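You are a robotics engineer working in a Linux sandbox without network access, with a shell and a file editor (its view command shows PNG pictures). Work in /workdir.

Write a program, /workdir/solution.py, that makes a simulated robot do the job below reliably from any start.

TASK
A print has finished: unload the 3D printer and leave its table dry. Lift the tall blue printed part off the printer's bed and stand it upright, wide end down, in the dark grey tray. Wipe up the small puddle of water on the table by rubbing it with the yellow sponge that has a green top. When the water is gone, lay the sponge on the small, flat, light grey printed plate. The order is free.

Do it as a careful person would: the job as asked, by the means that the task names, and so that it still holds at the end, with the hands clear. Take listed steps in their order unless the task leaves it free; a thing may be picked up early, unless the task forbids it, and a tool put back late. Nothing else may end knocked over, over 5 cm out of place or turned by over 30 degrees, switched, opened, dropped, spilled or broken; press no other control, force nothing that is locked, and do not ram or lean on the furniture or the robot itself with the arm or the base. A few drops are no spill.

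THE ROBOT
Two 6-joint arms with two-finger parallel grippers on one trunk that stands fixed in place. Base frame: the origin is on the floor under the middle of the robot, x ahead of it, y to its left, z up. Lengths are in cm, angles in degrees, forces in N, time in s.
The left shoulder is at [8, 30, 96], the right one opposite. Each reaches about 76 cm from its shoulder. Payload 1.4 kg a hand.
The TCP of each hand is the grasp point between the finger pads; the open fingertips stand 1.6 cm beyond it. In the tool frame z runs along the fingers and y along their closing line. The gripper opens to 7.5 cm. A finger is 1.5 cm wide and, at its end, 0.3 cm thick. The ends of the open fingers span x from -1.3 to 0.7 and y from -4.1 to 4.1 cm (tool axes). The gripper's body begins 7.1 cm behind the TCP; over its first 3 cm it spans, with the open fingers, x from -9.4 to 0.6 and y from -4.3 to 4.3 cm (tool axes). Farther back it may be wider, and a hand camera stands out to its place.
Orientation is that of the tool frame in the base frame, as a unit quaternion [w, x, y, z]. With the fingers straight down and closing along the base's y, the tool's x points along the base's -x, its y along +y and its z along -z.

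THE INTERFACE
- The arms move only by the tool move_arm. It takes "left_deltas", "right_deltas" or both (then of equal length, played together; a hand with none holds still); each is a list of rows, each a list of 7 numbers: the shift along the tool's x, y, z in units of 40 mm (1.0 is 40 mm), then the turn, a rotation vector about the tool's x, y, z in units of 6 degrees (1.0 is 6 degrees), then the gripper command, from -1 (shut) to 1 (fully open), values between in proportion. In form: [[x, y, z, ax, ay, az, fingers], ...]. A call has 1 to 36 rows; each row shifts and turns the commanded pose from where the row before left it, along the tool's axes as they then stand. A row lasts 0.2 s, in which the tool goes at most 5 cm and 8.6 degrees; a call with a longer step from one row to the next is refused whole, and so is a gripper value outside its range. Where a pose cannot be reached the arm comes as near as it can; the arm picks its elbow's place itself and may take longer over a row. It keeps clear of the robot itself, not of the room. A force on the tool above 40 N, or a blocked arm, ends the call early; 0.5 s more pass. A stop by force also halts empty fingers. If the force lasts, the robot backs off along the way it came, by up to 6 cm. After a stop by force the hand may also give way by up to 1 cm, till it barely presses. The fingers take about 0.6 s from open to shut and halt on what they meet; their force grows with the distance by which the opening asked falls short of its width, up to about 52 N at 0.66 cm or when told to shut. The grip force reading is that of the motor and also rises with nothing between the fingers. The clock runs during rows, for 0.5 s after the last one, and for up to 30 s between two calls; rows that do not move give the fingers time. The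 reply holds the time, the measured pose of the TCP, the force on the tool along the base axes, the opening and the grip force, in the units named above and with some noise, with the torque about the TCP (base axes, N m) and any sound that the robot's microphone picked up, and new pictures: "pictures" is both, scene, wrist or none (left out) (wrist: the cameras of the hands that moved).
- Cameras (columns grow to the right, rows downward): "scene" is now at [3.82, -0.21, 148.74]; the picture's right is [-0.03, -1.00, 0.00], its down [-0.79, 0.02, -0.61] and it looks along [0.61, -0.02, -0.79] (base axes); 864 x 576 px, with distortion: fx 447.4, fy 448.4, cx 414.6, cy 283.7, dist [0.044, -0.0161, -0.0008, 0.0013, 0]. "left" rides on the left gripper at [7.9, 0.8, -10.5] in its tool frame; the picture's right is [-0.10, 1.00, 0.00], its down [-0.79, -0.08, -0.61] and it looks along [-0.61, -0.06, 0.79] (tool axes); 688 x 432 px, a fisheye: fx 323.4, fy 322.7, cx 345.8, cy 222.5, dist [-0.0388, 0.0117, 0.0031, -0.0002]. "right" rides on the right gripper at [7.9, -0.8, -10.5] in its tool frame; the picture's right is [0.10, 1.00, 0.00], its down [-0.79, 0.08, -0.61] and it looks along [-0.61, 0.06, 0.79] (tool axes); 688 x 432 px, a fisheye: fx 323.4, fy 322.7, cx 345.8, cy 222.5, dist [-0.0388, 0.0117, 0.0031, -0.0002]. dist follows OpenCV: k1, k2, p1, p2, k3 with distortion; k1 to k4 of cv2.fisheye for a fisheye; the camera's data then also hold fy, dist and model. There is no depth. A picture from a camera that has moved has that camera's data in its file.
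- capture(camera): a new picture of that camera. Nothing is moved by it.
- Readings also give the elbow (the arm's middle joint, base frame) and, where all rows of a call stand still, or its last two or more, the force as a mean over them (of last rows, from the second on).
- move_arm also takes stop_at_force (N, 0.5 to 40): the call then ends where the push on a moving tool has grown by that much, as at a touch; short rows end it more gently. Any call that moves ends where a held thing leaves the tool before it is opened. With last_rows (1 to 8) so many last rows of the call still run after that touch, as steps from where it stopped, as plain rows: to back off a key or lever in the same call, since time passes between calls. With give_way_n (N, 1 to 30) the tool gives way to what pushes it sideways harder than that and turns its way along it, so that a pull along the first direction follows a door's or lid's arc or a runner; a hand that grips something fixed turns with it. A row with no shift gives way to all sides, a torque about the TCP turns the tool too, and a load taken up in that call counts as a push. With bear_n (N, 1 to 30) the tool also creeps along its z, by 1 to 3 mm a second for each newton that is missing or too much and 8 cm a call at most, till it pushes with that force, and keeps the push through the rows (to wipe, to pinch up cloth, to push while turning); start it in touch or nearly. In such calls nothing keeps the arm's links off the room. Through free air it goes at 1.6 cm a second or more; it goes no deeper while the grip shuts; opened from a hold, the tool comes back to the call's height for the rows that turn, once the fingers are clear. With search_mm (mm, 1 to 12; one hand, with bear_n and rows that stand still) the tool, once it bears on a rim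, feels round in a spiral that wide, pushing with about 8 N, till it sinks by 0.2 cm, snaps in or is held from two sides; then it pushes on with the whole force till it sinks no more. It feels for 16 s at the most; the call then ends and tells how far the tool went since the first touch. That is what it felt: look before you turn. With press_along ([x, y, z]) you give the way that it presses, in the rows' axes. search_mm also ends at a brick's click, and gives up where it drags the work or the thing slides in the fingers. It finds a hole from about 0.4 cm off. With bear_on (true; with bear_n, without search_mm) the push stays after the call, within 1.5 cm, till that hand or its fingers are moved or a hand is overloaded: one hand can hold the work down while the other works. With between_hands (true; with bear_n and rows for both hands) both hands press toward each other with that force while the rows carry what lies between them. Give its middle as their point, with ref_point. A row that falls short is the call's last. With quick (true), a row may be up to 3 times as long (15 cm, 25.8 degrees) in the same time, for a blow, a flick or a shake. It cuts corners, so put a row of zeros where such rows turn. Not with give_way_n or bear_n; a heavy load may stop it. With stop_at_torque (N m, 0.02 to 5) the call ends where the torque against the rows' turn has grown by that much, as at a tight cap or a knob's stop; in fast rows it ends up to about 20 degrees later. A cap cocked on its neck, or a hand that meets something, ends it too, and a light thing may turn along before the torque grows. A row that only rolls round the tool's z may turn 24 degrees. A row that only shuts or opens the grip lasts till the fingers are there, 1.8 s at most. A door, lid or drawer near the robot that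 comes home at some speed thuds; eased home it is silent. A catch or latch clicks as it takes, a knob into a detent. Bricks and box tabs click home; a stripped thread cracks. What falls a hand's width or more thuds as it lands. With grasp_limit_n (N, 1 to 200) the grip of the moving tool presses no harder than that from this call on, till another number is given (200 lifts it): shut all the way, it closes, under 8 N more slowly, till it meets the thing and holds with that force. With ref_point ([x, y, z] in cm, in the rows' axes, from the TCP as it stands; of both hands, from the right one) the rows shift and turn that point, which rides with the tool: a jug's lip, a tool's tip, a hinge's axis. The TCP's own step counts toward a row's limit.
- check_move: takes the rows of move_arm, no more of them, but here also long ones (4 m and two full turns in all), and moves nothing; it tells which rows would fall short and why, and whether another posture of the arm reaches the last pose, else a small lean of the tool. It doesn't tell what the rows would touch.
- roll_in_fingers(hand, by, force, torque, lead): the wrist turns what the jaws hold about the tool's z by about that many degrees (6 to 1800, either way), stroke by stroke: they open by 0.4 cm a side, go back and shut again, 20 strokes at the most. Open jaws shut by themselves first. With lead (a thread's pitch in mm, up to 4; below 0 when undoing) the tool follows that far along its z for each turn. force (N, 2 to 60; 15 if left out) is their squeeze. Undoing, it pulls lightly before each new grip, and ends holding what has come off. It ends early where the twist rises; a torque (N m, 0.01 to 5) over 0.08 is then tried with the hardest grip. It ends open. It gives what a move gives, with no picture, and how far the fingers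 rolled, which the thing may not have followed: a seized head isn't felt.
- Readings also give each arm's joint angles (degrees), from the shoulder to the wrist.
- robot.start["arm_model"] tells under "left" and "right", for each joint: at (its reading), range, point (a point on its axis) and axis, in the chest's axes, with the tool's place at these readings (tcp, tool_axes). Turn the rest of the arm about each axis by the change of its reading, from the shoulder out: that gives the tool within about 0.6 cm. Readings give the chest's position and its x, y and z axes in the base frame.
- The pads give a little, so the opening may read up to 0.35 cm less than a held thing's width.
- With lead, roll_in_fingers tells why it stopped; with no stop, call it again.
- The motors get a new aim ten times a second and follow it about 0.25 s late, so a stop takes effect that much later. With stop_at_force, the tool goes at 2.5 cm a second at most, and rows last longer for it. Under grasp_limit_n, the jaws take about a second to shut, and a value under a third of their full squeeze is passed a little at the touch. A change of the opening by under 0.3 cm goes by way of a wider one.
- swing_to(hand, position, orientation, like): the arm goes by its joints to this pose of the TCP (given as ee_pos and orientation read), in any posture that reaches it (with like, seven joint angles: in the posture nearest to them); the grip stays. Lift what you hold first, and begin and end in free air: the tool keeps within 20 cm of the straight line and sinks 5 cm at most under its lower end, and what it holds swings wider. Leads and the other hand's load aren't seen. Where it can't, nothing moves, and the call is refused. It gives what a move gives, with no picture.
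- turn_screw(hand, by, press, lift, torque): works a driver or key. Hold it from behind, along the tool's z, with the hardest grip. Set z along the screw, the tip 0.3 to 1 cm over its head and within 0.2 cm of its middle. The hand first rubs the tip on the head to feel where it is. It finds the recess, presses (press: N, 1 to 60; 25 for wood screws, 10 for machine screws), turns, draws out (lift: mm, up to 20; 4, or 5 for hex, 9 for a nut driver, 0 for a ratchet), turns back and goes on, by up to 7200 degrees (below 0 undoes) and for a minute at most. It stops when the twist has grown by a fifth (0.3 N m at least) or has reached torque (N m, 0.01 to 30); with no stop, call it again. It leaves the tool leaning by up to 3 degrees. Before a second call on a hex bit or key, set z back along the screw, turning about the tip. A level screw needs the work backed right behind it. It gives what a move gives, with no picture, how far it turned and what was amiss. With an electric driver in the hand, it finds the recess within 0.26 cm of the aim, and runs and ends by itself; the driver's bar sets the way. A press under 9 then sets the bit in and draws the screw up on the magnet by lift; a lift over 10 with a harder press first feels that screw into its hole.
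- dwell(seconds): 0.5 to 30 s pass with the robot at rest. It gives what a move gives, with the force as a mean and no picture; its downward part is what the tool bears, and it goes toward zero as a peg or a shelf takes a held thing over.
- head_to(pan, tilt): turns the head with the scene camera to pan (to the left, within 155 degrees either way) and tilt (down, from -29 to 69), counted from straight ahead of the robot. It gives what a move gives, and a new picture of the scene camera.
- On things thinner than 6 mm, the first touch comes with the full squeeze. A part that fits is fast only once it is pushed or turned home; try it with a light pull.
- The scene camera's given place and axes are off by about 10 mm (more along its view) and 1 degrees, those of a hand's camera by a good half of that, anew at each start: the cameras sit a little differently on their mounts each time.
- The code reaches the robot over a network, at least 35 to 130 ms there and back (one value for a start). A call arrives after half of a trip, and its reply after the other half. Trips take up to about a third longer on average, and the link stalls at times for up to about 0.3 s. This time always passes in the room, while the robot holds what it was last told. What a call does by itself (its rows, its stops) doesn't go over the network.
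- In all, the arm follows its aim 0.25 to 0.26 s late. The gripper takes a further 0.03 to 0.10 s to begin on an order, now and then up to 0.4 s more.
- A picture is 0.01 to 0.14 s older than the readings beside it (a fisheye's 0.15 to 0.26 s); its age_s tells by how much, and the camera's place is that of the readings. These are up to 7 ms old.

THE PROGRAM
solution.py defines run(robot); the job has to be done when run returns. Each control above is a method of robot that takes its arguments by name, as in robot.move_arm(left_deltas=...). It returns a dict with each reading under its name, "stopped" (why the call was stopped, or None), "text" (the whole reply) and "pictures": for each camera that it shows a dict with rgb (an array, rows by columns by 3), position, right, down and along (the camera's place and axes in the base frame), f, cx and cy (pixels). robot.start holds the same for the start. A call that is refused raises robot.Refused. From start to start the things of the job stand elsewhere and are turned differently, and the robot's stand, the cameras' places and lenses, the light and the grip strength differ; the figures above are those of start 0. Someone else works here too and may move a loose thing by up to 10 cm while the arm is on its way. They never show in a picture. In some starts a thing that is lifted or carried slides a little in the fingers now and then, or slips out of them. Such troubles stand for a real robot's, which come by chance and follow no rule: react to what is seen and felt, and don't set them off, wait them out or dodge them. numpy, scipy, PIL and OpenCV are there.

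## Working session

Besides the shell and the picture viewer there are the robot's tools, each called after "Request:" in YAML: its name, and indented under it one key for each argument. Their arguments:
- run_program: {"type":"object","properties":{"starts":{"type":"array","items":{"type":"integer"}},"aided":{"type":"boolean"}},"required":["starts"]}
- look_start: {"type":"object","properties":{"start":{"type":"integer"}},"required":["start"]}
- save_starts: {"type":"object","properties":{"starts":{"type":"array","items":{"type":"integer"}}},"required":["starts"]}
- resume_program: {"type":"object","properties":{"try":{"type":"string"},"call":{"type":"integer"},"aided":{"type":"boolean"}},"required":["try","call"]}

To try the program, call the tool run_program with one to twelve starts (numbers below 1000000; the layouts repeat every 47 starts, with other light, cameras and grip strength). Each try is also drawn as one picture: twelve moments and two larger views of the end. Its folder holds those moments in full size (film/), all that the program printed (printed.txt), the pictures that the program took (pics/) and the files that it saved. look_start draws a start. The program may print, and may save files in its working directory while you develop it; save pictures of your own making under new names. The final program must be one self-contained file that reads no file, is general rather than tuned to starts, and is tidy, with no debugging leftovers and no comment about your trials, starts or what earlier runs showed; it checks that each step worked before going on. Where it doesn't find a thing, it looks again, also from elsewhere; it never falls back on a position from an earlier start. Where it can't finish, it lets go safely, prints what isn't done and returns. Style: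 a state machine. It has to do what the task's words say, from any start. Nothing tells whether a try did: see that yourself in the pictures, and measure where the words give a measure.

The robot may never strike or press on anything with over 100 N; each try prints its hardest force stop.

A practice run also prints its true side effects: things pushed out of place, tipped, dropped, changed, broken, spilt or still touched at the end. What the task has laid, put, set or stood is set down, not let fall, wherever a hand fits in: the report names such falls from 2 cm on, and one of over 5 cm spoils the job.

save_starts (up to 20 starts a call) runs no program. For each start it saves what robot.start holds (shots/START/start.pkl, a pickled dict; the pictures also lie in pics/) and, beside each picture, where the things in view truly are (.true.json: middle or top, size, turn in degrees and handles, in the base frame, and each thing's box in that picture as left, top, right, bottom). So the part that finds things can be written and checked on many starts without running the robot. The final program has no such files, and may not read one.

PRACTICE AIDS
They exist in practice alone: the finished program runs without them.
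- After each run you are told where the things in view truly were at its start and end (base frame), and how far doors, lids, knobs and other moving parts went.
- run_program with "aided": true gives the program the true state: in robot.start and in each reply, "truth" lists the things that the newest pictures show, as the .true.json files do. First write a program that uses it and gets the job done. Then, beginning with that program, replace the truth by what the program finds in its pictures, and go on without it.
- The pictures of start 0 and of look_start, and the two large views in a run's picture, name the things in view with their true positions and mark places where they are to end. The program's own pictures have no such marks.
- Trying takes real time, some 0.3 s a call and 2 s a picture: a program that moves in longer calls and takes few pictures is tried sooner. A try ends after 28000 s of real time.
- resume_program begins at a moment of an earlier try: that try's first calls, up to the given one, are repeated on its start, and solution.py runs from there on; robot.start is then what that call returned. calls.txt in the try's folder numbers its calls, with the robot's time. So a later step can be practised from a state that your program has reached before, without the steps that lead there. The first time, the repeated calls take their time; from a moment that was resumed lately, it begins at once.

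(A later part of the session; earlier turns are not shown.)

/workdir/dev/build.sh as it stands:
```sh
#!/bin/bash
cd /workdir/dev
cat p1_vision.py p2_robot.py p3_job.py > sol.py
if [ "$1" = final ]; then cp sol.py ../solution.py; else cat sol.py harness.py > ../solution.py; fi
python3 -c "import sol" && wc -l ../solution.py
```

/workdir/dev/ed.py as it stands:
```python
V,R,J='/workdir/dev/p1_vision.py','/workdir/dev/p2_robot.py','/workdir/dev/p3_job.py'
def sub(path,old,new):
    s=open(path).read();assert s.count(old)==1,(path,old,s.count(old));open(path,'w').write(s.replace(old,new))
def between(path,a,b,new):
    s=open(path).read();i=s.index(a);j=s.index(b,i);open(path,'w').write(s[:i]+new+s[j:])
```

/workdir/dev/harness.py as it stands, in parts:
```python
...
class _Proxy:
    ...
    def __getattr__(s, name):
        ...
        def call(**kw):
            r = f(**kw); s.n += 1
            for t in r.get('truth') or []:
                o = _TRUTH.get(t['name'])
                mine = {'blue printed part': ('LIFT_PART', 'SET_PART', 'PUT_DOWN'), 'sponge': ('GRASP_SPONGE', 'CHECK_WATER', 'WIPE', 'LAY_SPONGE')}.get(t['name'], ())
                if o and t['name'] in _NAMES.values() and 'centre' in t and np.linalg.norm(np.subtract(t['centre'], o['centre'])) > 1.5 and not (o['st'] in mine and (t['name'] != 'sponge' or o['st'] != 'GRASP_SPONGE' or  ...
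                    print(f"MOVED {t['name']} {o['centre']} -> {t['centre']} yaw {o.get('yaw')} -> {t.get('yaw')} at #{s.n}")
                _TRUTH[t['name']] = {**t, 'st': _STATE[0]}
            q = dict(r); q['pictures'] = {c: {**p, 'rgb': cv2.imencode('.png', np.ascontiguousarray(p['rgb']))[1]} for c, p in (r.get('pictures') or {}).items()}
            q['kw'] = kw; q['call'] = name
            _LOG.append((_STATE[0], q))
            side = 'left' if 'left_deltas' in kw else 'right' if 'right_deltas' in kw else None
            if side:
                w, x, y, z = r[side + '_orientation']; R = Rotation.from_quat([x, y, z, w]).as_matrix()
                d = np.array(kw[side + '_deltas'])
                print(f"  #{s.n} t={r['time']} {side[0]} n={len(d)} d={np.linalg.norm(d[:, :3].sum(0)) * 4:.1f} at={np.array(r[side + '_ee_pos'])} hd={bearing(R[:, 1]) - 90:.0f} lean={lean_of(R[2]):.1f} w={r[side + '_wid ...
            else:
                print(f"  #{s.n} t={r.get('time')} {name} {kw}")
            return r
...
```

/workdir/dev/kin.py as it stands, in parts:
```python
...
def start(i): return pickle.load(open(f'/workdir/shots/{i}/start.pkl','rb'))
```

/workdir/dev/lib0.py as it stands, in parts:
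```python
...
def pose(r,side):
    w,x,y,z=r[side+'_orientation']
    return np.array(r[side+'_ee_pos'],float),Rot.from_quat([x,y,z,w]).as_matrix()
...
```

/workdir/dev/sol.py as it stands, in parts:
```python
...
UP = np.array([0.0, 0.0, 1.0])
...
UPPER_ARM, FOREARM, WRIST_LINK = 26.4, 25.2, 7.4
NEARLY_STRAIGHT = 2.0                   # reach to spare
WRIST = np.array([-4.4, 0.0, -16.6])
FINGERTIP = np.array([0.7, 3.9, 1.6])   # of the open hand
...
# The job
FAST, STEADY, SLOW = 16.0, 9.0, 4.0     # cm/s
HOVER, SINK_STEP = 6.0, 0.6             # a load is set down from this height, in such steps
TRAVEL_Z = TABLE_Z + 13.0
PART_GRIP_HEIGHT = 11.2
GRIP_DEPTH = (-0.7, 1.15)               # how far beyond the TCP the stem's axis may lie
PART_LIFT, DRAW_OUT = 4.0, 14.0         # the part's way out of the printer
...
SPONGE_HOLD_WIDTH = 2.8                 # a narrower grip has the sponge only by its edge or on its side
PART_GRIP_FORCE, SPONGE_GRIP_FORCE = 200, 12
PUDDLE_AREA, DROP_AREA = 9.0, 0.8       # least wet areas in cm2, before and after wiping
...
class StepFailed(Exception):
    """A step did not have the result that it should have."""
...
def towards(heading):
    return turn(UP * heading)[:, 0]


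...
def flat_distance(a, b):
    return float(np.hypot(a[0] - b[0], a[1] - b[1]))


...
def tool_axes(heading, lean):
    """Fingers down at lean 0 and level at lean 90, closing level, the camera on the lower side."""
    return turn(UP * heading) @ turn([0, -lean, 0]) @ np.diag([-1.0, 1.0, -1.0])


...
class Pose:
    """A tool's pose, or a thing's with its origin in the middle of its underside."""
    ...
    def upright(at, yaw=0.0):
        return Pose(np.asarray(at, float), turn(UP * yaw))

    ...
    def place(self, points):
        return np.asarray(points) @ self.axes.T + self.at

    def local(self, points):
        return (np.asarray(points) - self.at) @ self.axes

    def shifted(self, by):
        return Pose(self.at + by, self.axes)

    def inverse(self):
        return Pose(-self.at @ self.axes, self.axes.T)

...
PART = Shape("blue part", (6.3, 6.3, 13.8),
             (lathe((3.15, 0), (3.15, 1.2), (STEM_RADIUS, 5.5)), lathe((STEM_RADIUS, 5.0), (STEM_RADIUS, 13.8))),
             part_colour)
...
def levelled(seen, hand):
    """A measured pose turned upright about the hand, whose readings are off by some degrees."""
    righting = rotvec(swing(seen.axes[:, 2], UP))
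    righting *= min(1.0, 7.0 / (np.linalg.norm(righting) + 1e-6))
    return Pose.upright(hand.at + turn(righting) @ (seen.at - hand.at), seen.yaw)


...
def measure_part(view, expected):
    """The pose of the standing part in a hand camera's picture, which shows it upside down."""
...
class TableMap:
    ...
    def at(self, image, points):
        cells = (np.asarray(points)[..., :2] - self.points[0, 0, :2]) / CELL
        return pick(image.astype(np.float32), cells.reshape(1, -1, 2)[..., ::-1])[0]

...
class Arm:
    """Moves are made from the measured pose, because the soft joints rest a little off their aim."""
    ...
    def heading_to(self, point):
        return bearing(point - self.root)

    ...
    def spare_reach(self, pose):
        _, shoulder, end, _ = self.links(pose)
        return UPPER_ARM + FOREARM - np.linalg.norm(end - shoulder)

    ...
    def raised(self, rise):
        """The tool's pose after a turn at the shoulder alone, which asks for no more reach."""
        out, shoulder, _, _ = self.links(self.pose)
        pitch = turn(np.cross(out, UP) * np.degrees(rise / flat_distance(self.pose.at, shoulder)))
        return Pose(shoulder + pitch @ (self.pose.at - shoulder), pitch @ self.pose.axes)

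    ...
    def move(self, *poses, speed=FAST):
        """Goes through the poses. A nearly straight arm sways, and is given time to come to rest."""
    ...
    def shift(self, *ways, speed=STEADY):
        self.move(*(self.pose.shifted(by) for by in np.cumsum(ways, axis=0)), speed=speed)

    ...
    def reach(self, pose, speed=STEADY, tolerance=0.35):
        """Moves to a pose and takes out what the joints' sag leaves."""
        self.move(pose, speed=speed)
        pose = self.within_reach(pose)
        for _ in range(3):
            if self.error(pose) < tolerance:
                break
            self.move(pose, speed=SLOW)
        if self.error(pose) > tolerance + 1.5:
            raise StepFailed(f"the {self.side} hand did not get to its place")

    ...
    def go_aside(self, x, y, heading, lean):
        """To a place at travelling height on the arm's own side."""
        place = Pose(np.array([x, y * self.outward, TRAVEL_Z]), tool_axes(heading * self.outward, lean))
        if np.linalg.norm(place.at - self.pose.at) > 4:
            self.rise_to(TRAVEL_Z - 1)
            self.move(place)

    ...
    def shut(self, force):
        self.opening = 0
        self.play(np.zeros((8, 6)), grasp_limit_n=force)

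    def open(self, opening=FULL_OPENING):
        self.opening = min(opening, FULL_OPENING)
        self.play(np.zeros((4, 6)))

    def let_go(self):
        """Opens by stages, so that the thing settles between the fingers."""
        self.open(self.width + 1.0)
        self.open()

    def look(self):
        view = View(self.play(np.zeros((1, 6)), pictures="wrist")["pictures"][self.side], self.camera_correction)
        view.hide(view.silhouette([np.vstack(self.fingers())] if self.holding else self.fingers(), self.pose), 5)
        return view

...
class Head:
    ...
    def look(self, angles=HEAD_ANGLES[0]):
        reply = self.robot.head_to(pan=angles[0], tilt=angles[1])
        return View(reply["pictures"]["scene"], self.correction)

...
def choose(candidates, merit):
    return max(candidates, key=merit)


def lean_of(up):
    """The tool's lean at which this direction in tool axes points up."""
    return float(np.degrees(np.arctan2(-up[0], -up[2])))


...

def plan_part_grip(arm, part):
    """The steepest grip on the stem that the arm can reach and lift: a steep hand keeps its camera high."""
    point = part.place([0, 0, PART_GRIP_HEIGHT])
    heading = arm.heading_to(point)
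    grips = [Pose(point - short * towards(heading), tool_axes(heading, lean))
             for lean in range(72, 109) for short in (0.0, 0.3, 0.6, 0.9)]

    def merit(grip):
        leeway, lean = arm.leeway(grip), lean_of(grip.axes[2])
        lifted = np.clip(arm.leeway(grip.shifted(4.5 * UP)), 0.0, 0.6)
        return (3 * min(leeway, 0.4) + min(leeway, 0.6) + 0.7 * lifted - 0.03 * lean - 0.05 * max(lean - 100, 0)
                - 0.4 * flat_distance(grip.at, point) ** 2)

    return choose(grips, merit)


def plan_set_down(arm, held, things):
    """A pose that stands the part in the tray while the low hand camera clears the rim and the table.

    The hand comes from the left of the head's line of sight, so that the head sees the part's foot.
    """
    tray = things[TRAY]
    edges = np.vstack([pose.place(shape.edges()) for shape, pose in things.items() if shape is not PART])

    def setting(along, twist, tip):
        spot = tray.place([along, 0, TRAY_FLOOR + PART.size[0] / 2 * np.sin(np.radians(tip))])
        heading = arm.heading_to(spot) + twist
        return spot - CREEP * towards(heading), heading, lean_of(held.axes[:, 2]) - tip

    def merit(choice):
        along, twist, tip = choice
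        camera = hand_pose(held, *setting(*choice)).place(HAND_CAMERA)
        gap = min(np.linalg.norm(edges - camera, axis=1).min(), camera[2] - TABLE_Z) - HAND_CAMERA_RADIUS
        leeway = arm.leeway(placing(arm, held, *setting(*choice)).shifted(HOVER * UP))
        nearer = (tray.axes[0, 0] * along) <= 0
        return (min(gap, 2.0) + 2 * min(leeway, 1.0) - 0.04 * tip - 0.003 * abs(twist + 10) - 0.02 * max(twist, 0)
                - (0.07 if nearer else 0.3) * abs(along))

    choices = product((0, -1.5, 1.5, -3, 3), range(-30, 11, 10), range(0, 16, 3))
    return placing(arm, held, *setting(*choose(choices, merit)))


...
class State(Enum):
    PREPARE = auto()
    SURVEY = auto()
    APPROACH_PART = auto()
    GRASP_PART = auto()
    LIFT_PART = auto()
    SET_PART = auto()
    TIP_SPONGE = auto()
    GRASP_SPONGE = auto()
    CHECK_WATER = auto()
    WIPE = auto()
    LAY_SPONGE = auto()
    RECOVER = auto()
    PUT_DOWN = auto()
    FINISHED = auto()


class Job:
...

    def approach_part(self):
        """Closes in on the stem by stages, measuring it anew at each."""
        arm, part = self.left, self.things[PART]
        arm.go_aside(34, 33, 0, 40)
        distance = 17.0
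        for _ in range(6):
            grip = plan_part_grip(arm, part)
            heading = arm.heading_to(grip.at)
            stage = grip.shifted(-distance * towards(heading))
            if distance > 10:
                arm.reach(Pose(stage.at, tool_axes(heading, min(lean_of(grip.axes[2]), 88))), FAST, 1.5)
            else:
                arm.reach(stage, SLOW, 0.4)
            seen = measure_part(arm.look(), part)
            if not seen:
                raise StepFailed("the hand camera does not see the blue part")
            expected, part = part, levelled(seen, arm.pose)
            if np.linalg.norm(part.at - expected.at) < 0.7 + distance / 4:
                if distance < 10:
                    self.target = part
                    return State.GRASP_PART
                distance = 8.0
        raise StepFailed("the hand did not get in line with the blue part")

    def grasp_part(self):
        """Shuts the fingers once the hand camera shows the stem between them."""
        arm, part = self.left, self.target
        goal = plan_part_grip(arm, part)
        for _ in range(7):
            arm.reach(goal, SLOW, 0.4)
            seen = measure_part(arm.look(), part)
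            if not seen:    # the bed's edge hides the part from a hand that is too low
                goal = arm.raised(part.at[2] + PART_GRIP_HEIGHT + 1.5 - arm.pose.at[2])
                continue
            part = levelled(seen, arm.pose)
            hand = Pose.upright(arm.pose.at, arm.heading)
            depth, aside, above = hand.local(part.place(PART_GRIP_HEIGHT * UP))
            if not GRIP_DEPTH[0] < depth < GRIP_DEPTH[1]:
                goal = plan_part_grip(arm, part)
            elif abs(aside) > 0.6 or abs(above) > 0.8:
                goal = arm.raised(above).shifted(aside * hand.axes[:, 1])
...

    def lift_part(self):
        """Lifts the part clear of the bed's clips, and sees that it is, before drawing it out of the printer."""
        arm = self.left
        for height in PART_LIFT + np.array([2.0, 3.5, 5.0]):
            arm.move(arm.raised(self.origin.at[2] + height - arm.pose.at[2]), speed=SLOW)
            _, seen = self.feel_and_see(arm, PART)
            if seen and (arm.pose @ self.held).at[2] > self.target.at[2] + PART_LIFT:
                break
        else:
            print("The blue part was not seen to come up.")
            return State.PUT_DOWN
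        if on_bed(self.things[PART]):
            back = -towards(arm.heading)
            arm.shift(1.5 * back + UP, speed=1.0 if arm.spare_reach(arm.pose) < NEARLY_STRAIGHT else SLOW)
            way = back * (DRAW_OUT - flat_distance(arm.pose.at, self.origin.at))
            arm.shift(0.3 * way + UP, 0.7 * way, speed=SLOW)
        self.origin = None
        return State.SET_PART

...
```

View /workdir/dev/z.jpg

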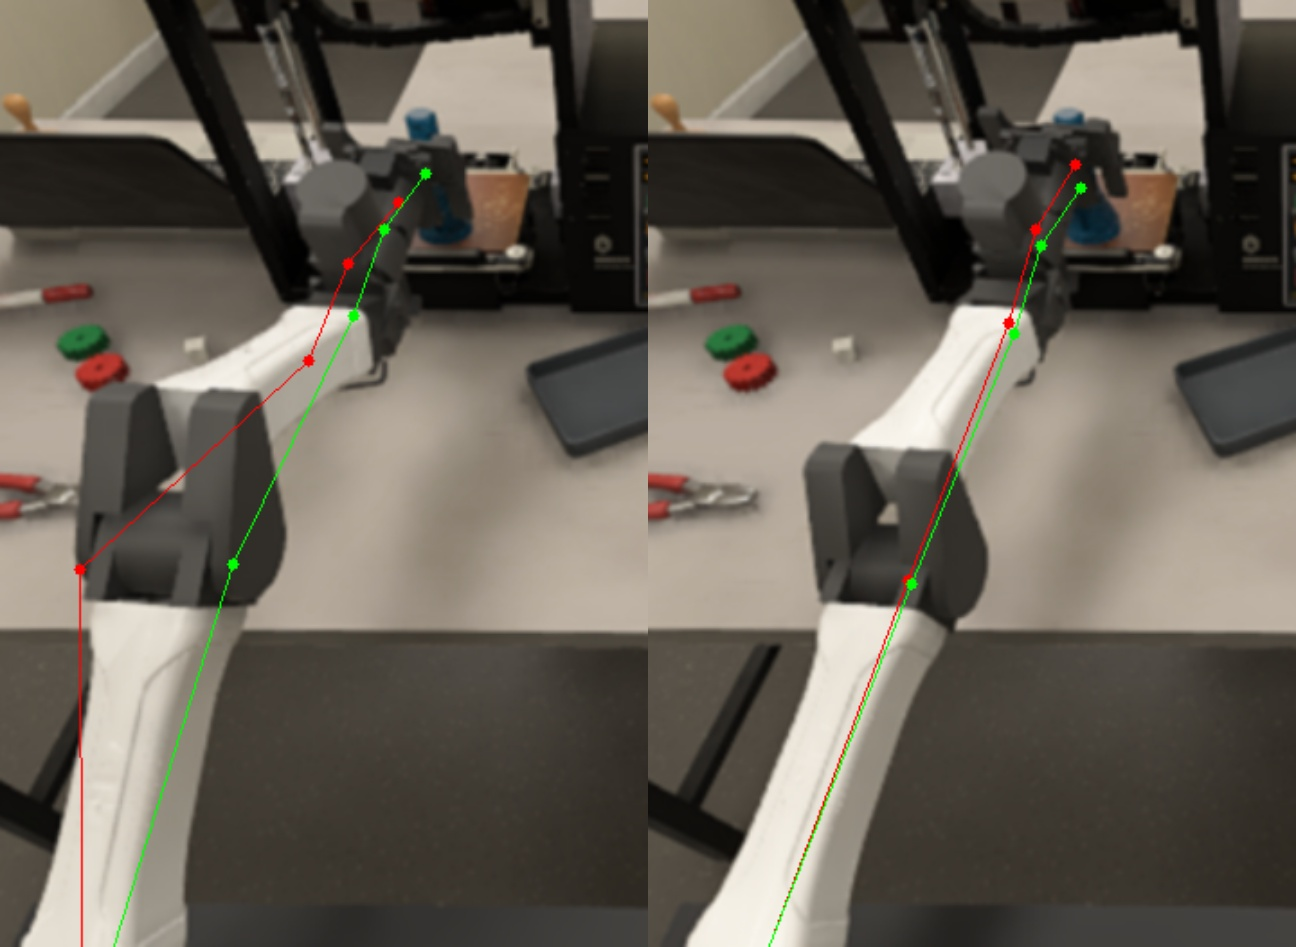

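```bash
cd /workdir/dev; python3 - <<'E'
from ed import *
sub(V,'''NEARLY_STRAIGHT = 2.0                   # reach to spare
''','''LEAST_SPARE, NEARLY_STRAIGHT = 0.7, 2.0  # reach to spare; with less the arm sways and gains nothing
''')
sub(V,"FAST, STEADY, SLOW = 16.0, 9.0, 4.0     # cm/s","FAST, STEADY, SLOW, GENTLE = 16.0, 9.0, 4.0, 1.5    # cm/s")
sub(V,"PART_GRIP_HEIGHT = 11.2\n","PART_GRIP_HEIGHT, PART_FETCH_HEIGHT = 11.2, 7.8\n")
sub(V,"PART_GRIP_FORCE, SPONGE_GRIP_FORCE = 200, 12","PART_GRIP_FORCE, PINCH_FORCE, SPONGE_GRIP_FORCE = 200, 15, 12")
between(J,'def plan_part_grip','def plan_set_down','''def plan_part_grip(arm, part):
    """The steepest grip on the stem that leaves some reach to spare: a steep hand keeps its camera high."""
    point = part.place(PART_GRIP_HEIGHT * UP)
    heading = arm.heading_to(point)

    def gripping(lean, short):
        return Pose(point - short * towards(heading), tool_axes(heading, lean))

    def merit(choice):
        lean, short = choice
        leeway = arm.leeway(gripping(*choice))
        return 20 * min(leeway, LEAST_SPARE) + 0.15 * min(leeway, 2.4) - 0.03 * lean - 0.4 * short ** 2

    return gripping(*choose(product(range(72, 104), np.arange(0, 3.5, 0.15)), merit))


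''')
sub(J,"    GRASP_PART = auto()\n","    GRASP_PART = auto()\n    FETCH_PART = auto()\n")
between(J,'    def approach_part','    def lift_part','''    def approach_part(self):
        """Closes in on the stem by stages, measuring it anew at each."""
        arm, part = self.left, self.things[PART]
        arm.go_aside(34, 33, 0, 40)
        distances = [17.0, 8.0, 3.0]
        for _ in range(7):
            grip = plan_part_grip(arm, part)
            heading = arm.heading_to(grip.at)
            stage = grip.shifted(-distances[0] * towards(heading))
            if distances[0] > 10:
                arm.reach(Pose(stage.at, tool_axes(heading, min(lean_of(grip.axes[2]), 88))), FAST, 1.5)
            else:
                arm.reach(stage, SLOW, 0.6)
            seen = measure_part(arm.look(), part)
            if not seen:
                raise StepFailed("the hand camera does not see the blue part")
            expected, part = part, levelled(seen, arm.pose)
            if np.linalg.norm(part.at - expected.at) < 0.7 + distances[0] / 4:
                distances.pop(0)
            if not distances:
                self.target = part
                return State.GRASP_PART
        raise StepFailed("the hand did not get in line with the blue part")

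    def grasp_part(self):
        """Shuts the fingers once the hand camera shows the stem between them."""
        arm, part = self.left, self.target
        goal = plan_part_grip(arm, part)
        for _ in range(7):
            arm.reach(goal, GENTLE, 0.5)
            seen = measure_part(arm.look(), part)
            if not seen:    # the bed's edge hides the part from a hand that is too low
                goal = arm.raised(part.at[2] + PART_GRIP_HEIGHT + 1.5 - arm.pose.at[2])
                continue
            self.target = part = levelled(seen, arm.pose)
            hand = Pose.upright(arm.pose.at, arm.heading)
            depth, aside, above = hand.local(part.place(PART_GRIP_HEIGHT * UP))
            goal = plan_part_grip(arm, part)
            at_limit = hand.local(goal.at)[0] < 0.25
            if depth < GRIP_DEPTH[0] or (depth > GRIP_DEPTH[1] and not at_limit):
                continue
            if abs(aside) < 0.6 and abs(above) < 0.8:
                break
            goal = arm.raised(above).shifted(aside * hand.axes[:, 1])
        else:
            raise StepFailed("the hand did not get round the blue part")
        if depth > GRIP_DEPTH[1] and self.visits[State.FETCH_PART] < 2:
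            return State.FETCH_PART
        self.held = arm.pose.inverse() @ seen
        arm.height_error = part.at[2] - self.things[PART].at[2]
        arm.lean_error = lean_of(arm.pose.axes[2]) - lean_of(self.held.axes[:, 2])
        arm.shut(PART_GRIP_FORCE)
        if not 2.3 < arm.width < 3.8:
            arm.open()
            raise StepFailed("the fingers did not close on the stem")
        self.origin = arm.pose
        return State.LIFT_PART

    def fetch_part(self):
        """Slides a part at the end of the arm's reach a little nearer; lower down the fingers reach farther."""
        arm = self.left
        back = -towards(arm.heading)
        arm.reach(arm.raised(self.target.at[2] + PART_FETCH_HEIGHT - arm.pose.at[2]), GENTLE, 0.6)
        arm.shut(PINCH_FORCE)
        if arm.holding:
            arm.shift(1.8 * back + 0.3 * UP, speed=GENTLE / 2)
        arm.let_go()
        arm.shift(1.5 * back + UP, 1.5 * back + 2 * UP, speed=GENTLE)
        return State.GRASP_PART

''')
sub(J,"speed=1.0 if arm.spare_reach(arm.pose) < NEARLY_STRAIGHT else SLOW","speed=1.0 if arm.spare_reach(arm.pose) < NEARLY_STRAIGHT else SLOW")
sub(R,"            self.move(pose, speed=SLOW)\n        if self.error","            self.move(pose, speed=min(speed, SLOW))\n        if self.error")
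E
sed -i "s/'blue printed part': ('LIFT_PART', 'SET_PART', 'PUT_DOWN')/'blue printed part': ('FETCH_PART', 'LIFT_PART', 'SET_PART', 'PUT_DOWN')/" harness.py
./build.sh
python3 - <<'E'
from sol import *
from kin import start
import time
class R: pass
r=R();r.start=start(0);L=Arm(r,'left')
for x,y,z in ((76,33.9,98.9),(76,18.9,98.9),(76,43.9,98.9),(78.8,18.9,96),(81,28.9,98.9),(81,23.9,98.9),(80.5,23.9,101.3),(82.8,28.9,97.1),(83,23.9,96.8),(83.9,23.9,96.8),(60,10,90.4),(45,10,90)):
    t=time.time();p=Pose.upright([x,y,z]);g=plan_part_grip(L,p);print(x,y,z,f"lean {lean_of(g.axes[2]):.0f} short {flat_distance(g.at,p.at):.2f} lw {L.leeway(g):.2f} {time.time()-t:.2f}s")
E
```

```text
1460 ../solution.py
76 33.9 98.9 lean 84 short 0.15 lw 2.36 0.08s
76 18.9 98.9 lean 86 short 0.15 lw 2.21 0.08s
76 43.9 98.9 lean 88 short 0.15 lw 2.27 0.08s
78.8 18.9 96 lean 90 short 0.15 lw 1.61 0.08s
81 28.9 98.9 lean 97 short 0.30 lw 0.81 0.08s
81 23.9 98.9 lean 98 short 0.30 lw 0.73 0.08s
80.5 23.9 101.3 lean 100 short 0.30 lw 0.74 0.08s
82.8 28.9 97.1 lean 102 short 0.90 lw 0.74 0.08s
83 23.9 96.8 lean 103 short 1.20 lw 0.75 0.08s
83.9 23.9 96.8 lean 103 short 2.10 lw 0.76 0.08s
60 10 90.4 lean 72 short 0.00 lw 13.39 0.08s
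45 10 90 lean 72 short 0.00 lw 12.40 0.08s
```

Request:
run_program:
  starts: [4,20,24]
  aided: true

```text
start 4: the program ran to its end; ended at 653 s after 419 calls; force stops 0; side effects: blue part tipped; plaque was pushed out of place; picture: runs/016_start4/film.png
truly, at the start (base frame, cm): blue printed part middle [81.0, 23.9, 105.8], turned -90.0 degrees; finished parts tray middle [63.4, 1.9, 91.4], turned -63.0 degrees; sponge middle [39.9, -32.0, 91.6]; grey printed plate middle [45.4, -10.1, 90.7], turned -113.0 degrees; hex key middle [65.0, 34.0, 90.2], turned -78.0 degrees; pliers middle [47.2, 59.9, 90.8], turned -90.0 degrees
truly, at the end (base frame, cm): blue printed part middle [51.5, 15.6, 92.4], turned -110.0 degrees; finished parts tray middle [64.2, 1.7, 91.4], turned -62.0 degrees; sponge middle [45.6, -27.9, 93.0]; grey printed plate middle [45.7, -26.9, 90.7], turned -127.0 degrees; pliers middle [47.2, 59.9, 90.8], turned -90.0 degrees
truly, parts that move: print bed slides from 0 (shut) to 170 (open) mm: 170 at the start, 170 to 170 on the way, 170 at the end; head cable chain slides from 0 (shut) to 55 (open) mm: 0 at the start, 0 to 0 on the way, 0 at the end; print key slides from 0 (shut) to 3 (open) mm: -0 at the start, -0 to -0 on the way, -0 at the end; heat key slides from 0 (shut) to 3 (open) mm: -0 at the start, -0 to -0 on the way, -0 at the end; printer gantry slides from 0 (shut) to 168 (open) mm: 0 at the start, 0 to 0.2 on the way, 0.2 at the end; bed key slides from 0 (shut) to 3 (open) mm: -0 at the start, -0 to -0 on the way, -0 at the end; printer power switch turns from -14 (shut) to 14 (open) degrees: 14 at the start, 14 to 14 on the way, 14 at the end; stop key slides from 0 (shut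) to 3 (open) mm: -0 at the start, -0 to -0 on the way, -0 at the end
blue p [-18.2  -4.7   1. ] 97; sponge [0.9 0.5 2.3] ; PREPARE SURVEY APPROACH_PART GRASP_PART FETCH_PART GRASP_PART LIFT_PART SET_PART 
SET_PART failed: the part came to rest above the tray's floor
 RECOVER SET_PART 
SET_PART failed: the part came to rest above the tray's floor
 RECOVER SET_PART 
SET_PART failed: the part came to rest above the tray's floor
 RECOVER SET_PART 
SET_PART failed: the part came to rest above the tray's floor
 RECOVER SET_PART 
SET_PART failed: the part came to rest above the tray's floor
 RECOVER SET_PART 
SET_PART failed: the part came to rest above the tray's floor
 RECOVER PUT_DOWN SURVEY APPROACH_PART 
MOVED grey printed plate [45.4, -10.1, 90.7] -> [47.0, -11.8, 90.7] yaw -113.0 -> -113.0 at #156
 
MOVED grey printed plate [47.1, -11.8, 90.7] -> [50.4, -14.6, 90.7] yaw -113.0 -> -114.0 at #161
 
APPROACH_PART failed: the left arm stopped: stopped in row 2 (left hand): the arm was blocked (hand on something outside); the commanded pose is now the measured one
 RECOVER SURVEY APPROACH_PART 
MOVED grey printed plate [50.2, -14.3, 90.7] -> [51.5, -16.1, 90.7] yaw -114.0 -> -122.0 at #178
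 GRASP_PART 
MOVED grey printed plate [51.5, -16.1, 90.7] -> [53.6, -18.5, 90.7] yaw -122.0 -> -125.0 at #180
 LIFT_PART SET_PART 
SET_PART failed: the part leans too far to be let go
 RECOVER PUT_DOWN SURVEY APPROACH_PART GRASP_PART LIFT_PART SET_PART 
SET_PART failed: the part leans too far to be let go
 RECOVER PUT_DOWN SURVEY GRASP_SPONGE CHECK_WATER WIPE 
MOVED grey printed plate [53.6, -18.5, 90.7] -> [51.9, -19.3, 90.7] yaw -125.0 -> -120.0 at #302
 CHECK_WATER WIPE 
MOVED grey printed plate [52.0, -19.2, 90.7] -> [50.6, -23.3, 90.7] yaw -119.0 -> -120.0 at #317
 
MOVED grey printed plate [50.6, -23.3, 90.7] -> [49.5, -21.7, 90.7] yaw -120.0 -> -117.0 at #318
 CHECK_WATER WIPE 
MOVED grey printed plate [49.4, -21.6, 90.7] -> [47.5, -25.1, 90.7] yaw -117.0 -> -117.0 at #331
 CHECK_WATER WIPE CHECK_WATER WIPE 
MOVED grey printed plate [47.2, -24.8, 90.7] -> [46.0, -26.9, 90.7] yaw -116.0 -> -128.0 at #367
 CHECK_WATER WIPE CHECK_WATER LAY_SPONGE SURVEY 
Not done: the blue part does not stand in the tray.

start 20: the program ran to its end; ended at 225 s after 135 calls; force stops 0; side effects: none; picture: runs/016_start20/film.png
truly, at the start (base frame, cm): blue printed part middle [81.0, 28.9, 105.8], turned -90.0 degrees; finished parts tray middle [62.0, 14.1, 91.4], turned 166.0 degrees; sponge middle [56.2, -34.3, 91.6]; grey printed plate middle [42.5, -0.9, 90.7], turned 24.0 degrees; hex key middle [65.0, 39.0, 90.2], turned -78.0 degrees; scrap tub middle [68.0, -32.0, 93.5], turned -90.0 degrees; pliers middle [47.2, 64.9, 90.8], turned -90.0 degrees
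truly, at the end (base frame, cm): blue printed part middle [60.8, 14.4, 97.3], turned -100.0 degrees; finished parts tray middle [62.0, 14.1, 91.4], turned 167.0 degrees; sponge middle [42.5, -0.2, 93.0]; grey printed plate middle [42.6, -0.8, 90.7], turned 24.0 degrees; pliers middle [47.2, 64.9, 90.8], turned -90.0 degrees
truly, parts that move: bed cleaner spray trigger turns from 0 (shut) to 20 (open) degrees: -0 at the start, -0 to -0 on the way, -0 at the end; print bed slides from 0 (shut) to 170 (open) mm: 170 at the start, 170 to 170 on the way, 170 at the end; head cable chain slides from 0 (shut) to 55 (open) mm: 0 at the start, 0 to 0 on the way, 0 at the end; print key slides from 0 (shut) to 3 (open) mm: -0 at the start, -0 to -0 on the way, -0 at the end; heat key slides from 0 (shut) to 3 (open) mm: -0 at the start, -0 to -0 on the way, -0 at the end; bed key slides from 0 (shut) to 3 (open) mm: -0 at the start, -0 to -0 on the way, -0 at the end; printer gantry slides from 0 (shut) to 168 (open) mm: 0 at the start, 0 to 0.2 on the way, 0.2 at the end; printer power switch turns from -14 (shut) to 14 (open) degrees: 14 at the start, 14 to 14 on the way, 14 at the end
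blue p [ 1.2 -0.   5.9] 0; sponge [0.2 0.6 2.3] ; PREPARE SURVEY APPROACH_PART GRASP_PART LIFT_PART 
LIFT_PART failed: the left arm stopped: stopped in row 7 (left hand): the held thing left the tool; the commanded pose is now the measured one
 RECOVER SURVEY APPROACH_PART GRASP_PART LIFT_PART SET_PART SURVEY sponge-ok 
The job is done.

start 24: the program ran to its end; ended at 189 s after 105 calls; force stops 0; side effects: none; picture: runs/016_start24/film.png
truly, at the start (base frame, cm): blue printed part middle [81.0, 23.9, 105.8], turned -90.0 degrees; finished parts tray middle [63.5, -4.2, 91.4], turned -1.0 degrees; sponge middle [51.4, -30.9, 91.6]; grey printed plate middle [44.4, 0.2, 90.7], turned -12.0 degrees; hex key middle [65.0, 34.0, 90.2], turned -78.0 degrees; pliers middle [47.2, 59.9, 90.8], turned -90.0 degrees; scrap tub middle [68.0, -37.0, 93.5], turned -90.0 degrees; printed test cube middle [68.5, 51.0, 91.0], turned 21.0 degrees
truly, at the end (base frame, cm): blue printed part middle [62.7, -3.2, 97.3], turned -142.0 degrees; finished parts tray middle [63.5, -4.2, 91.4], turned -1.0 degrees; sponge middle [43.9, 0.9, 93.0]; grey printed plate middle [44.4, 0.2, 90.7], turned -12.0 degrees; pliers middle [47.2, 59.9, 90.8], turned -90.0 degrees; printed gear middle [65.0, 60.0, 90.8], turned -90.0 degrees
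truly, parts that move: print bed slides from 0 (shut) to 170 (open) mm: 170 at the start, 170 to 170 on the way, 170 at the end; head cable chain slides from 0 (shut) to 55 (open) mm: 0 at the start, 0 to 0 on the way, 0 at the end; print key slides from 0 (shut) to 3 (open) mm: -0 at the start, -0 to -0 on the way, -0 at the end; heat key slides from 0 (shut) to 3 (open) mm: -0 at the start, -0 to -0 on the way, -0 at the end; bed key slides from 0 (shut) to 3 (open) mm: -0 at the start, -0 to -0 on the way, -0 at the end; printer power switch turns from -14 (shut) to 14 (open) degrees: 14 at the start, 14 to 14 on the way, 14 at the end; printer gantry slides from 0 (shut) to 168 (open) mm: 0 at the start, 0 to 0.1 on the way, 0.1 at the end; bed cable chain slides from 0 (shut) to 85 (open) mm: 85 at the start, 85 to 85 on the way, 85 at the end
blue p [-0.8  1.   5.9] 0; sponge [-0.6  0.6  2.3] ; part-ok sponge-ok 
Not done: the blue part does not stand in the tray.
```

```bash
cd /workdir/runs; grep -n "" 016_start4/trace.txt | sed -n '20,135p' | cut -d: -f2- | cut -c1-190
```

```text
== APPROACH_PART
  #11 t=17.5 l n=9 d=24.9 at=[ 34.26  33.58 103.2 ] hd=1 lean=40.2 w=7.5 F=[1.1, 1.5, 3.2]  
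  #12 t=20.5 l n=11 d=31.3 at=[ 64.04  24.74 109.74] hd=-5 lean=87.4 w=7.5 F=[-3.2, 0.2, 1.3]  
  #13 t=21.3 l n=1 d=0.0 at=[ 64.04  24.67 109.89] hd=-5 lean=87.7 w=7.5 F=[-2.2, 0.4, -0.2] PIC 
    fit blue part hand: mid [ 82.14  23.52 102.09] yaw -0 tilt [-1.9  3.3] agr 0.89/0.86 truth [81.0, 23.9, 105.8] -90.0 0
  #14 t=24.7 l n=13 d=10.2 at=[ 74.07  24.19 107.51] hd=-5 lean=102.8 w=7.5 F=[-6.2, 0.3, -0.2]  
  #15 t=25.5 l n=1 d=0.0 at=[ 74.07  24.19 107.52] hd=-5 lean=102.8 w=7.5 F=[-4.9, -0.1, 0.7] PIC 
    fit blue part hand: mid [ 82.76  23.55 102.83] yaw -0 tilt [-1.6  5.5] agr 0.93/1.00 truth [81.0, 23.9, 105.8] -90.0 0
  #16 t=27.5 l n=6 d=4.8 at=[ 78.85  24.06 108.59] hd=-4 lean=103.8 w=7.5 F=[-12.7, 1.2, -1.7]  
  #17 t=28.3 l n=1 d=0.6 at=[ 78.82  24.07 108.51] hd=-4 lean=103.7 w=7.5 F=[-2.7, -0.1, 0.7]  
  #18 t=29.1 l n=1 d=0.0 at=[ 78.82  24.06 108.52] hd=-4 lean=103.7 w=7.5 F=[-3.5, 0.4, 1.6] PIC 
    fit blue part hand: mid [ 82.71  23.38 103.17] yaw -0 tilt [-1.7  5.6] agr 0.88/1.00 truth [81.0, 23.9, 105.8] -90.0 0
== GRASP_PART
  #19 t=32.2 l n=11 d=3.0 at=[ 81.92  23.7  107.05] hd=-5 lean=101.1 w=7.5 F=[-4.4, 0.9, 0.7]  
  #20 t=34.0 l n=6 d=0.0 at=[ 81.92  23.69 107.33] hd=-5 lean=101.4 w=7.5 F=[5.3, -0.8, 1.2]  
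  #21 t=35.0 l n=2 d=0.6 at=[ 81.85  23.68 106.75] hd=-5 lean=100.9 w=7.5 F=[2.3, -0.2, 0.1]  
  #22 t=36.8 l n=6 d=0.0 at=[ 81.86  23.68 106.74] hd=-5 lean=100.9 w=7.5 F=[0.8, 0.1, 0.0]  
  #23 t=38.1 l n=4 d=1.1 at=[ 81.87  23.64 106.98] hd=-5 lean=101.2 w=7.5 F=[4.4, 0.2, -0.6]  
  #24 t=40.0 l n=6 d=0.0 at=[ 81.87  23.64 106.99] hd=-5 lean=101.2 w=7.5 F=[3.0, 0.2, 0.1]  
  #25 t=41.1 l n=3 d=0.9 at=[ 81.7   23.63 107.61] hd=-5 lean=101.9 w=7.5 F=[14.6, -1.0, -0.8]  
  #26 t=43.0 l n=6 d=0.0 at=[ 81.71  23.69 107.56] hd=-5 lean=101.9 w=7.5 F=[3.8, -0.4, -1.7]  
  #27 t=43.8 l n=1 d=0.0 at=[ 81.7   23.69 107.57] hd=-5 lean=101.9 w=7.5 F=[4.9, -0.2, -1.2] PIC 
    fit blue part hand: mid [ 83.06  23.24 103.52] yaw -0 tilt [-2.1  5.4] agr 0.84/0.73 truth [81.0, 23.9, 105.8] -90.0 0
== FETCH_PART
  #28 t=46.8 l n=11 d=3.1 at=[ 81.89  23.73 107.05] hd=-5 lean=101.9 w=7.5 F=[-2.3, 0.2, 1.5]  
  #29 t=48.6 l n=6 d=0.0 at=[ 81.89  23.73 107.03] hd=-5 lean=101.9 w=7.5 F=[-1.9, -0.1, 1.3]  
  #30 t=51.0 l n=9 d=2.5 at=[ 82.07  23.6  104.72] hd=-5 lean=99.6 w=7.5 F=[4.5, -0.7, 1.0]  
  #31 t=52.8 l n=6 d=0.0 at=[ 82.07  23.62 104.64] hd=-5 lean=99.6 w=7.5 F=[-3.7, -0.5, 0.4]  
  #32 t=58.0 l n=8 d=0.0 at=[ 82.1   23.6  104.62] hd=-5 lean=99.6 w=3.15 F=[-3.5, 0.6, 0.5]  
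  #33 t=61.2 l n=13 d=1.8 at=[ 80.55  23.72 104.57] hd=-5 lean=100.2 w=3.15 F=[9.7, 0.1, 0.6]  
  #34 t=62.8 l n=4 d=0.0 at=[ 80.56  23.75 104.43] hd=-5 lean=99.7 w=4.14 F=[7.2, -0.6, -0.1]  
  #35 t=64.5 l n=4 d=0.0 at=[ 80.53  23.71 104.18] hd=-5 lean=99.6 w=7.5 F=[5.0, -1.2, -0.4]  
  #36 t=68.2 l n=16 d=4.2 at=[ 77.65  23.99 106.31] hd=-5 lean=98.5 w=7.5 F=[13.7, -0.7, -0.9]  
== GRASP_PART
  #37 t=72.0 l n=15 d=4.5 at=[ 81.3   23.62 109.78] hd=-5 lean=103.9 w=7.5 F=[-7.9, 1.7, 0.1]  
  #38 t=73.8 l n=6 d=0.0 at=[ 81.32  23.62 109.79] hd=-5 lean=103.9 w=7.5 F=[0.7, 0.7, 2.0]  
  #39 t=75.8 l n=7 d=1.9 at=[ 81.86  23.41 107.77] hd=-5 lean=102.8 w=7.5 F=[-5.7, 0.8, 0.0]  
  #40 t=77.6 l n=6 d=0.0 at=[ 81.86  23.4  107.77] hd=-5 lean=102.8 w=7.5 F=[-2.3, 0.5, 1.4]  
  #41 t=78.4 l n=1 d=0.0 at=[ 81.86  23.4  107.77] hd=-5 lean=102.8 w=7.5 F=[-2.5, 0.7, 1.0] PIC 
    fit blue part hand: mid [ 82.11  23.34 103.52] yaw -0 tilt [-2.1  5.5] agr 0.88/0.73 truth [79.9, 24.1, 105.8] -90.0 0
  #42 t=81.3 l n=8 d=0.0 at=[ 81.84  23.42 107.79] hd=-5 lean=103.3 w=3.09 F=[-4.8, 0.8, 0.7]  
    held at [10.75 -0.36 -2.85] lean 108.2
== LIFT_PART
  #43 t=83.8 l n=8 d=6.1 at=[ 81.2   23.46 110.61] hd=-5 lean=104.4 w=3.09 F=[14.6, -0.1, -0.5]  
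  #44 t=85.6 l n=6 d=0.0 at=[ 81.21  23.47 110.56] hd=-5 lean=104.3 w=3.09 F=[4.1, -0.4, -1.5]  
  #45 t=86.4 l n=1 d=0.0 at=[ 81.21  23.47 110.57] hd=-5 lean=104.3 w=3.09 F=[4.9, 1.0, -0.5] PIC 
    fit blue part hand: mid [ 81.68  23.31 106.61] yaw -1 tilt [-1.3  0.9] agr 0.96/0.83 truth [79.5, 24.0, 108.5] -90.0 2
  #46 t=88.5 l n=7 d=4.8 at=[ 80.3   23.54 114.58] hd=-5 lean=107.3 w=3.09 F=[6.7, -0.6, -2.6]  
  #47 t=90.3 l n=6 d=0.0 at=[ 80.3   23.56 114.6 ] hd=-5 lean=107.4 w=3.09 F=[2.5, 0.8, -3.6]  
  #48 t=91.1 l n=1 d=0.0 at=[ 80.29  23.56 114.61] hd=-5 lean=107.4 w=3.09 F=[2.2, -0.9, -2.4] PIC 
    fit blue part hand: mid [ 80.94  23.38 110.74] yaw -1 tilt [-1.6 -2.2] agr 0.95/0.83 truth [78.7, 24.0, 112.5] -90.0 5
  #49 t=93.8 l n=10 d=1.8 at=[ 78.66  23.71 116.18] hd=-5 lean=107.9 w=3.09 F=[6.8, 0.2, -0.9]  
  #50 t=95.6 l n=6 d=0.0 at=[ 78.66  23.7  116.16] hd=-5 lean=107.9 w=3.09 F=[5.8, 0.3, -0.3]  
  #51 t=99.2 l n=15 d=10.9 at=[ 67.83  24.7  117.23] hd=-5 lean=108.2 w=3.09 F=[8.2, -0.3, 0.2]  
    held at [10.55 -0.29 -2.31] lean 105.1
== SET_PART
  #52 t=100.0 l n=1 d=0.0 at=[ 67.84  24.67 117.21] hd=-5 lean=108.2 w=3.09 F=[4.8, 0.2, -0.4] PIC 
    fit blue part hand: mid [ 68.82  24.52 113.56] yaw -1 tilt [-2.  -1.2] agr 0.92/0.85 truth [66.7, 25.0, 115.5] -90.0 6
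  #53 t=101.2 head_to {'pan': 0, 'tilt': 47}
    fit foot of the blue part head: mid [ 67.98  24.18 109.5 ] yaw -1 tilt [-2.  -1.2] agr 0.78/0.65 truth [66.7, 25.0, 115.5] -90.0 6
    fit tray head: mid [64.96  0.66 91.4 ] yaw 116 tilt [-0.  0.] agr 0.90/1.00 truth [63.4, 1.9, 91.4] -63.0 0
  #54 t=103.4 l n=6 d=10.8 at=[ 67.73  24.64 107.83] hd=-5 lean=109.4 w=3.09 F=[-0.4, 0.2, 0.8]  
  #55 t=106.6 l n=13 d=20.6 at=[ 63.54   4.14 105.28] hd=-55 lean=100.3 w=3.09 F=[-8.6, 2.7, -0.3]  
  #56 t=107.4 l n=1 d=0.0 at=[ 63.53   4.15 105.31] hd=-55 lean=100.3 w=3.09 F=[-5.5, 2.4, -0.5] PIC 
    fit blue part hand: mid [ 63.58   3.88 101.07] yaw -50 tilt [7. 5.] agr 0.86/0.86 truth [62.1, 4.4, 103.0] -140.0 6
  #57 t=108.6 head_to {'pan': 0, 'tilt': 47}
    fit foot of the blue part head: mid [63.23  3.92 97.07] yaw -50 tilt [7. 5.] agr 0.84/0.62 truth [62.1, 4.4, 103.0] -140.0 6
    fit tray head: mid [64.8  1.4 91.4] yaw 116 tilt [-0.  0.] agr 0.89/0.77 truth [63.4, 1.9, 91.4] -63.0 0
  #58 t=110.4 l n=4 d=6.2 at=[ 66.23  -1.44 105.94] hd=-48 lean=99.0 w=3.08 F=[-0.9, 0.3, -0.6]  
  #59 t=111.2 l n=1 d=0.0 at=[ 66.24  -1.43 105.94] hd=-48 lean=99.0 w=3.08 F=[-4.2, 2.3, -0.8] PIC 
    fit blue part hand: mid [ 66.19  -1.6  101.63] yaw -44 tilt [7.2 7.4] agr 0.91/0.86 truth [64.9, -1.2, 103.7] -133.0 6
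  #60 t=112.4 head_to {'pan': 0, 'tilt': 47}
    fit foot of the blue part head: mid [65.58 -1.03 97.67] yaw -44 tilt [7.2 7.4] agr 0.84/0.64 truth [64.9, -1.2, 103.7] -133.0 6
    fit tray head: mid [64.6   1.59 91.4 ] yaw 116 tilt [0. 0.] agr 0.85/0.64 truth [63.4, 1.9, 91.4] -63.0 0
    touch_down to [ 66.23  -1.12 100.09]
  #61 t=113.5 l n=1 d=0.3 at=[ 66.31  -1.27 106.05] hd=-48 lean=99.2 w=3.08 F=[-1.2, 0.7, -0.5]  
  #62 t=114.9 l n=4 d=3.0 at=[ 66.47  -1.26 103.52] hd=-48 lean=99.5 w=3.08 F=[3.8, -2.0, 0.5]  
  #63 t=115.7 l n=1 d=0.6 at=[ 66.41  -1.38 103.01] hd=-48 lean=99.6 w=3.08 F=[-3.7, 1.7, 2.2]  
  #64 t=116.5 l n=1 d=0.6 at=[ 66.45  -1.3  102.37] hd=-48 lean=99.5 w=3.08 F=[-0.2, -0.2, 0.6]  
  #65 t=117.3 l n=1 d=0.6 at=[ 66.51  -1.32 101.79] hd=-48 lean=99.5 w=3.08 F=[-0.9, -0.3, 2.2]  
  #66 t=118.0 l n=1 d=0.6 at=[ 66.51  -1.37 101.51] hd=-48 lean=100.0 w=3.08 F=[0.3, -0.4, 1.6]  
  #67 t=118.8 l n=1 d=0.6 at=[ 66.49  -1.32 101.58] hd=-48 lean=100.8 w=3.08 F=[-0.1, -0.6, 1.6]  
  #68 t=119.7 l n=1 d=0.6 at=[ 66.53  -1.36 101.71] hd=-47 lean=101.8 w=3.08 F=[-2.8, 0.5, 2.7]  
    touch 1.62 above expected, height_error -2.23
  #69 t=121.0 l n=4 d=6.0 at=[ 66.63  -1.49 103.71] hd=-48 lean=98.1 w=3.08 F=[-2.9, 2.2, -2.5]  
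SET_PART failed: the part came to rest above the tray's floor
== RECOVER
== SET_PART
  #70 t=121.8 l n=1 d=0.0 at=[ 66.71  -1.43 103.72] hd=-48 lean=98.1 w=3.08 F=[-0.1, -0.4, -3.1] PIC 
    fit blue part hand: mid [66.64 -1.62 99.46] yaw -44 tilt [7.2 8.1] agr 0.91/0.86 truth [65.2, -1.3, 101.4] -133.0 6
  #71 t=123.1 head_to {'pan': 0, 'tilt': 47}
    fit foot of the blue part head: mid [65.55 -0.9  95.51] yaw -44 tilt [7.2 8.1] agr 0.85/0.63 truth [65.2, -1.3, 101.4] -133.0 6
    fit tray head: mid [64.95  1.52 91.4 ] yaw 116 tilt [-0.  0.] agr 0.83/0.52 truth [63.6, 1.8, 91.4] -63.0 0
    touch_down to [ 66.55  -1.16 100.04]
  #72 t=124.5 l n=3 d=2.3 at=[ 66.46  -1.22 105.94] hd=-47 lean=99.0 w=3.08 F=[4.1, -1.5, -2.8]  
  #73 t=125.9 l n=4 d=3.0 at=[ 66.41  -1.17 105.5 ] hd=-47 lean=100.6 w=3.08 F=[0.0, -0.3, 2.1]  
  #74 t=126.7 l n=1 d=0.6 at=[ 66.55  -1.17 104.54] hd=-47 lean=100.7 w=3.08 F=[0.6, -1.5, 0.3]  
  #75 t=127.5 l n=1 d=0.6 at=[ 66.54  -1.19 104.03] hd=-47 lean=100.7 w=3.08 F=[-3.4, 1.2, 1.6]  
  #76 t=128.3 l n=1 d=0.6 at=[ 66.55  -1.21 103.5 ] hd=-47 lean=100.8 w=3.08 F=[-0.7, 0.5, 2.5]  
  #77 t=129.1 l n=1 d=0.6 at=[ 66.56  -1.24 102.89] hd=-47 lean=100.7 w=3.08 F=[-1.6, 0.3, 1.1]  
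  #78 t=129.9 l n=1 d=0.6 at=[ 66.56  -1.3  102.23] hd=-47 lean=100.7 w=3.08 F=[-6.6, 2.9, 1.7]  
  #79 t=130.7 l n=1 d=0.6 at=[ 66.67  -1.18 101.58] hd=-47 lean=100.7 w=3.08 F=[-4.9, 1.1, 2.1]  
  #80 t=131.5 l n=1 d=0.6 at=[ 66.65  -1.2  101.67] hd=-47 lean=101.4 w=3.08 F=[-3.2, 0.3, 2.9]  
  #81 t=132.3 l n=1 d=0.6 at=[ 66.62  -1.24 101.82] hd=-47 lean=102.4 w=3.08 F=[0.0, 0.0, 3.4]  
    touch 1.78 above expected, height_error -2.23
  #82 t=133.7 l n=4 d=6.0 at=[ 66.83  -1.25 104.18] hd=-47 lean=99.4 w=3.08 F=[-0.7, 0.0, -3.2]  
SET_PART failed: the part came to rest above the tray's floor
== RECOVER
== SET_PART
  #83 t=134.5 l n=1 d=0.0 at=[ 66.83  -1.25 104.18] hd=-47 lean=99.4 w=3.08 F=[-0.6, 0.1, -2.9] PIC 
    fit blue part hand: mid [66.85 -1.47 99.94] yaw -43 tilt [6.6 6.8] agr 0.91/0.86 truth [65.4, -1.2, 101.9] -133.0 5
  #84 t=135.7 head_to {'pan': 0, 'tilt': 47}
    fit foot of the blue part head: mid [66.   -0.97 95.96] yaw -43 tilt [6.6 6.8] agr 0.82/0.63 truth [65.4, -1.2, 101.9] -133.0 5
    fit tray head: mid [65.09  1.65 91.4 ] yaw 116 tilt [-0.  0.] agr 0.83/0.54 truth [63.7, 1.8, 91.4] -63.0 0
    touch_down to [ 66.71  -1.05 100.02]
  #85 t=137.2 l n=3 d=1.9 at=[ 66.6   -1.09 105.88] hd=-47 lean=99.0 w=3.08 F=[6.3, -3.4, -3.0]  
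```

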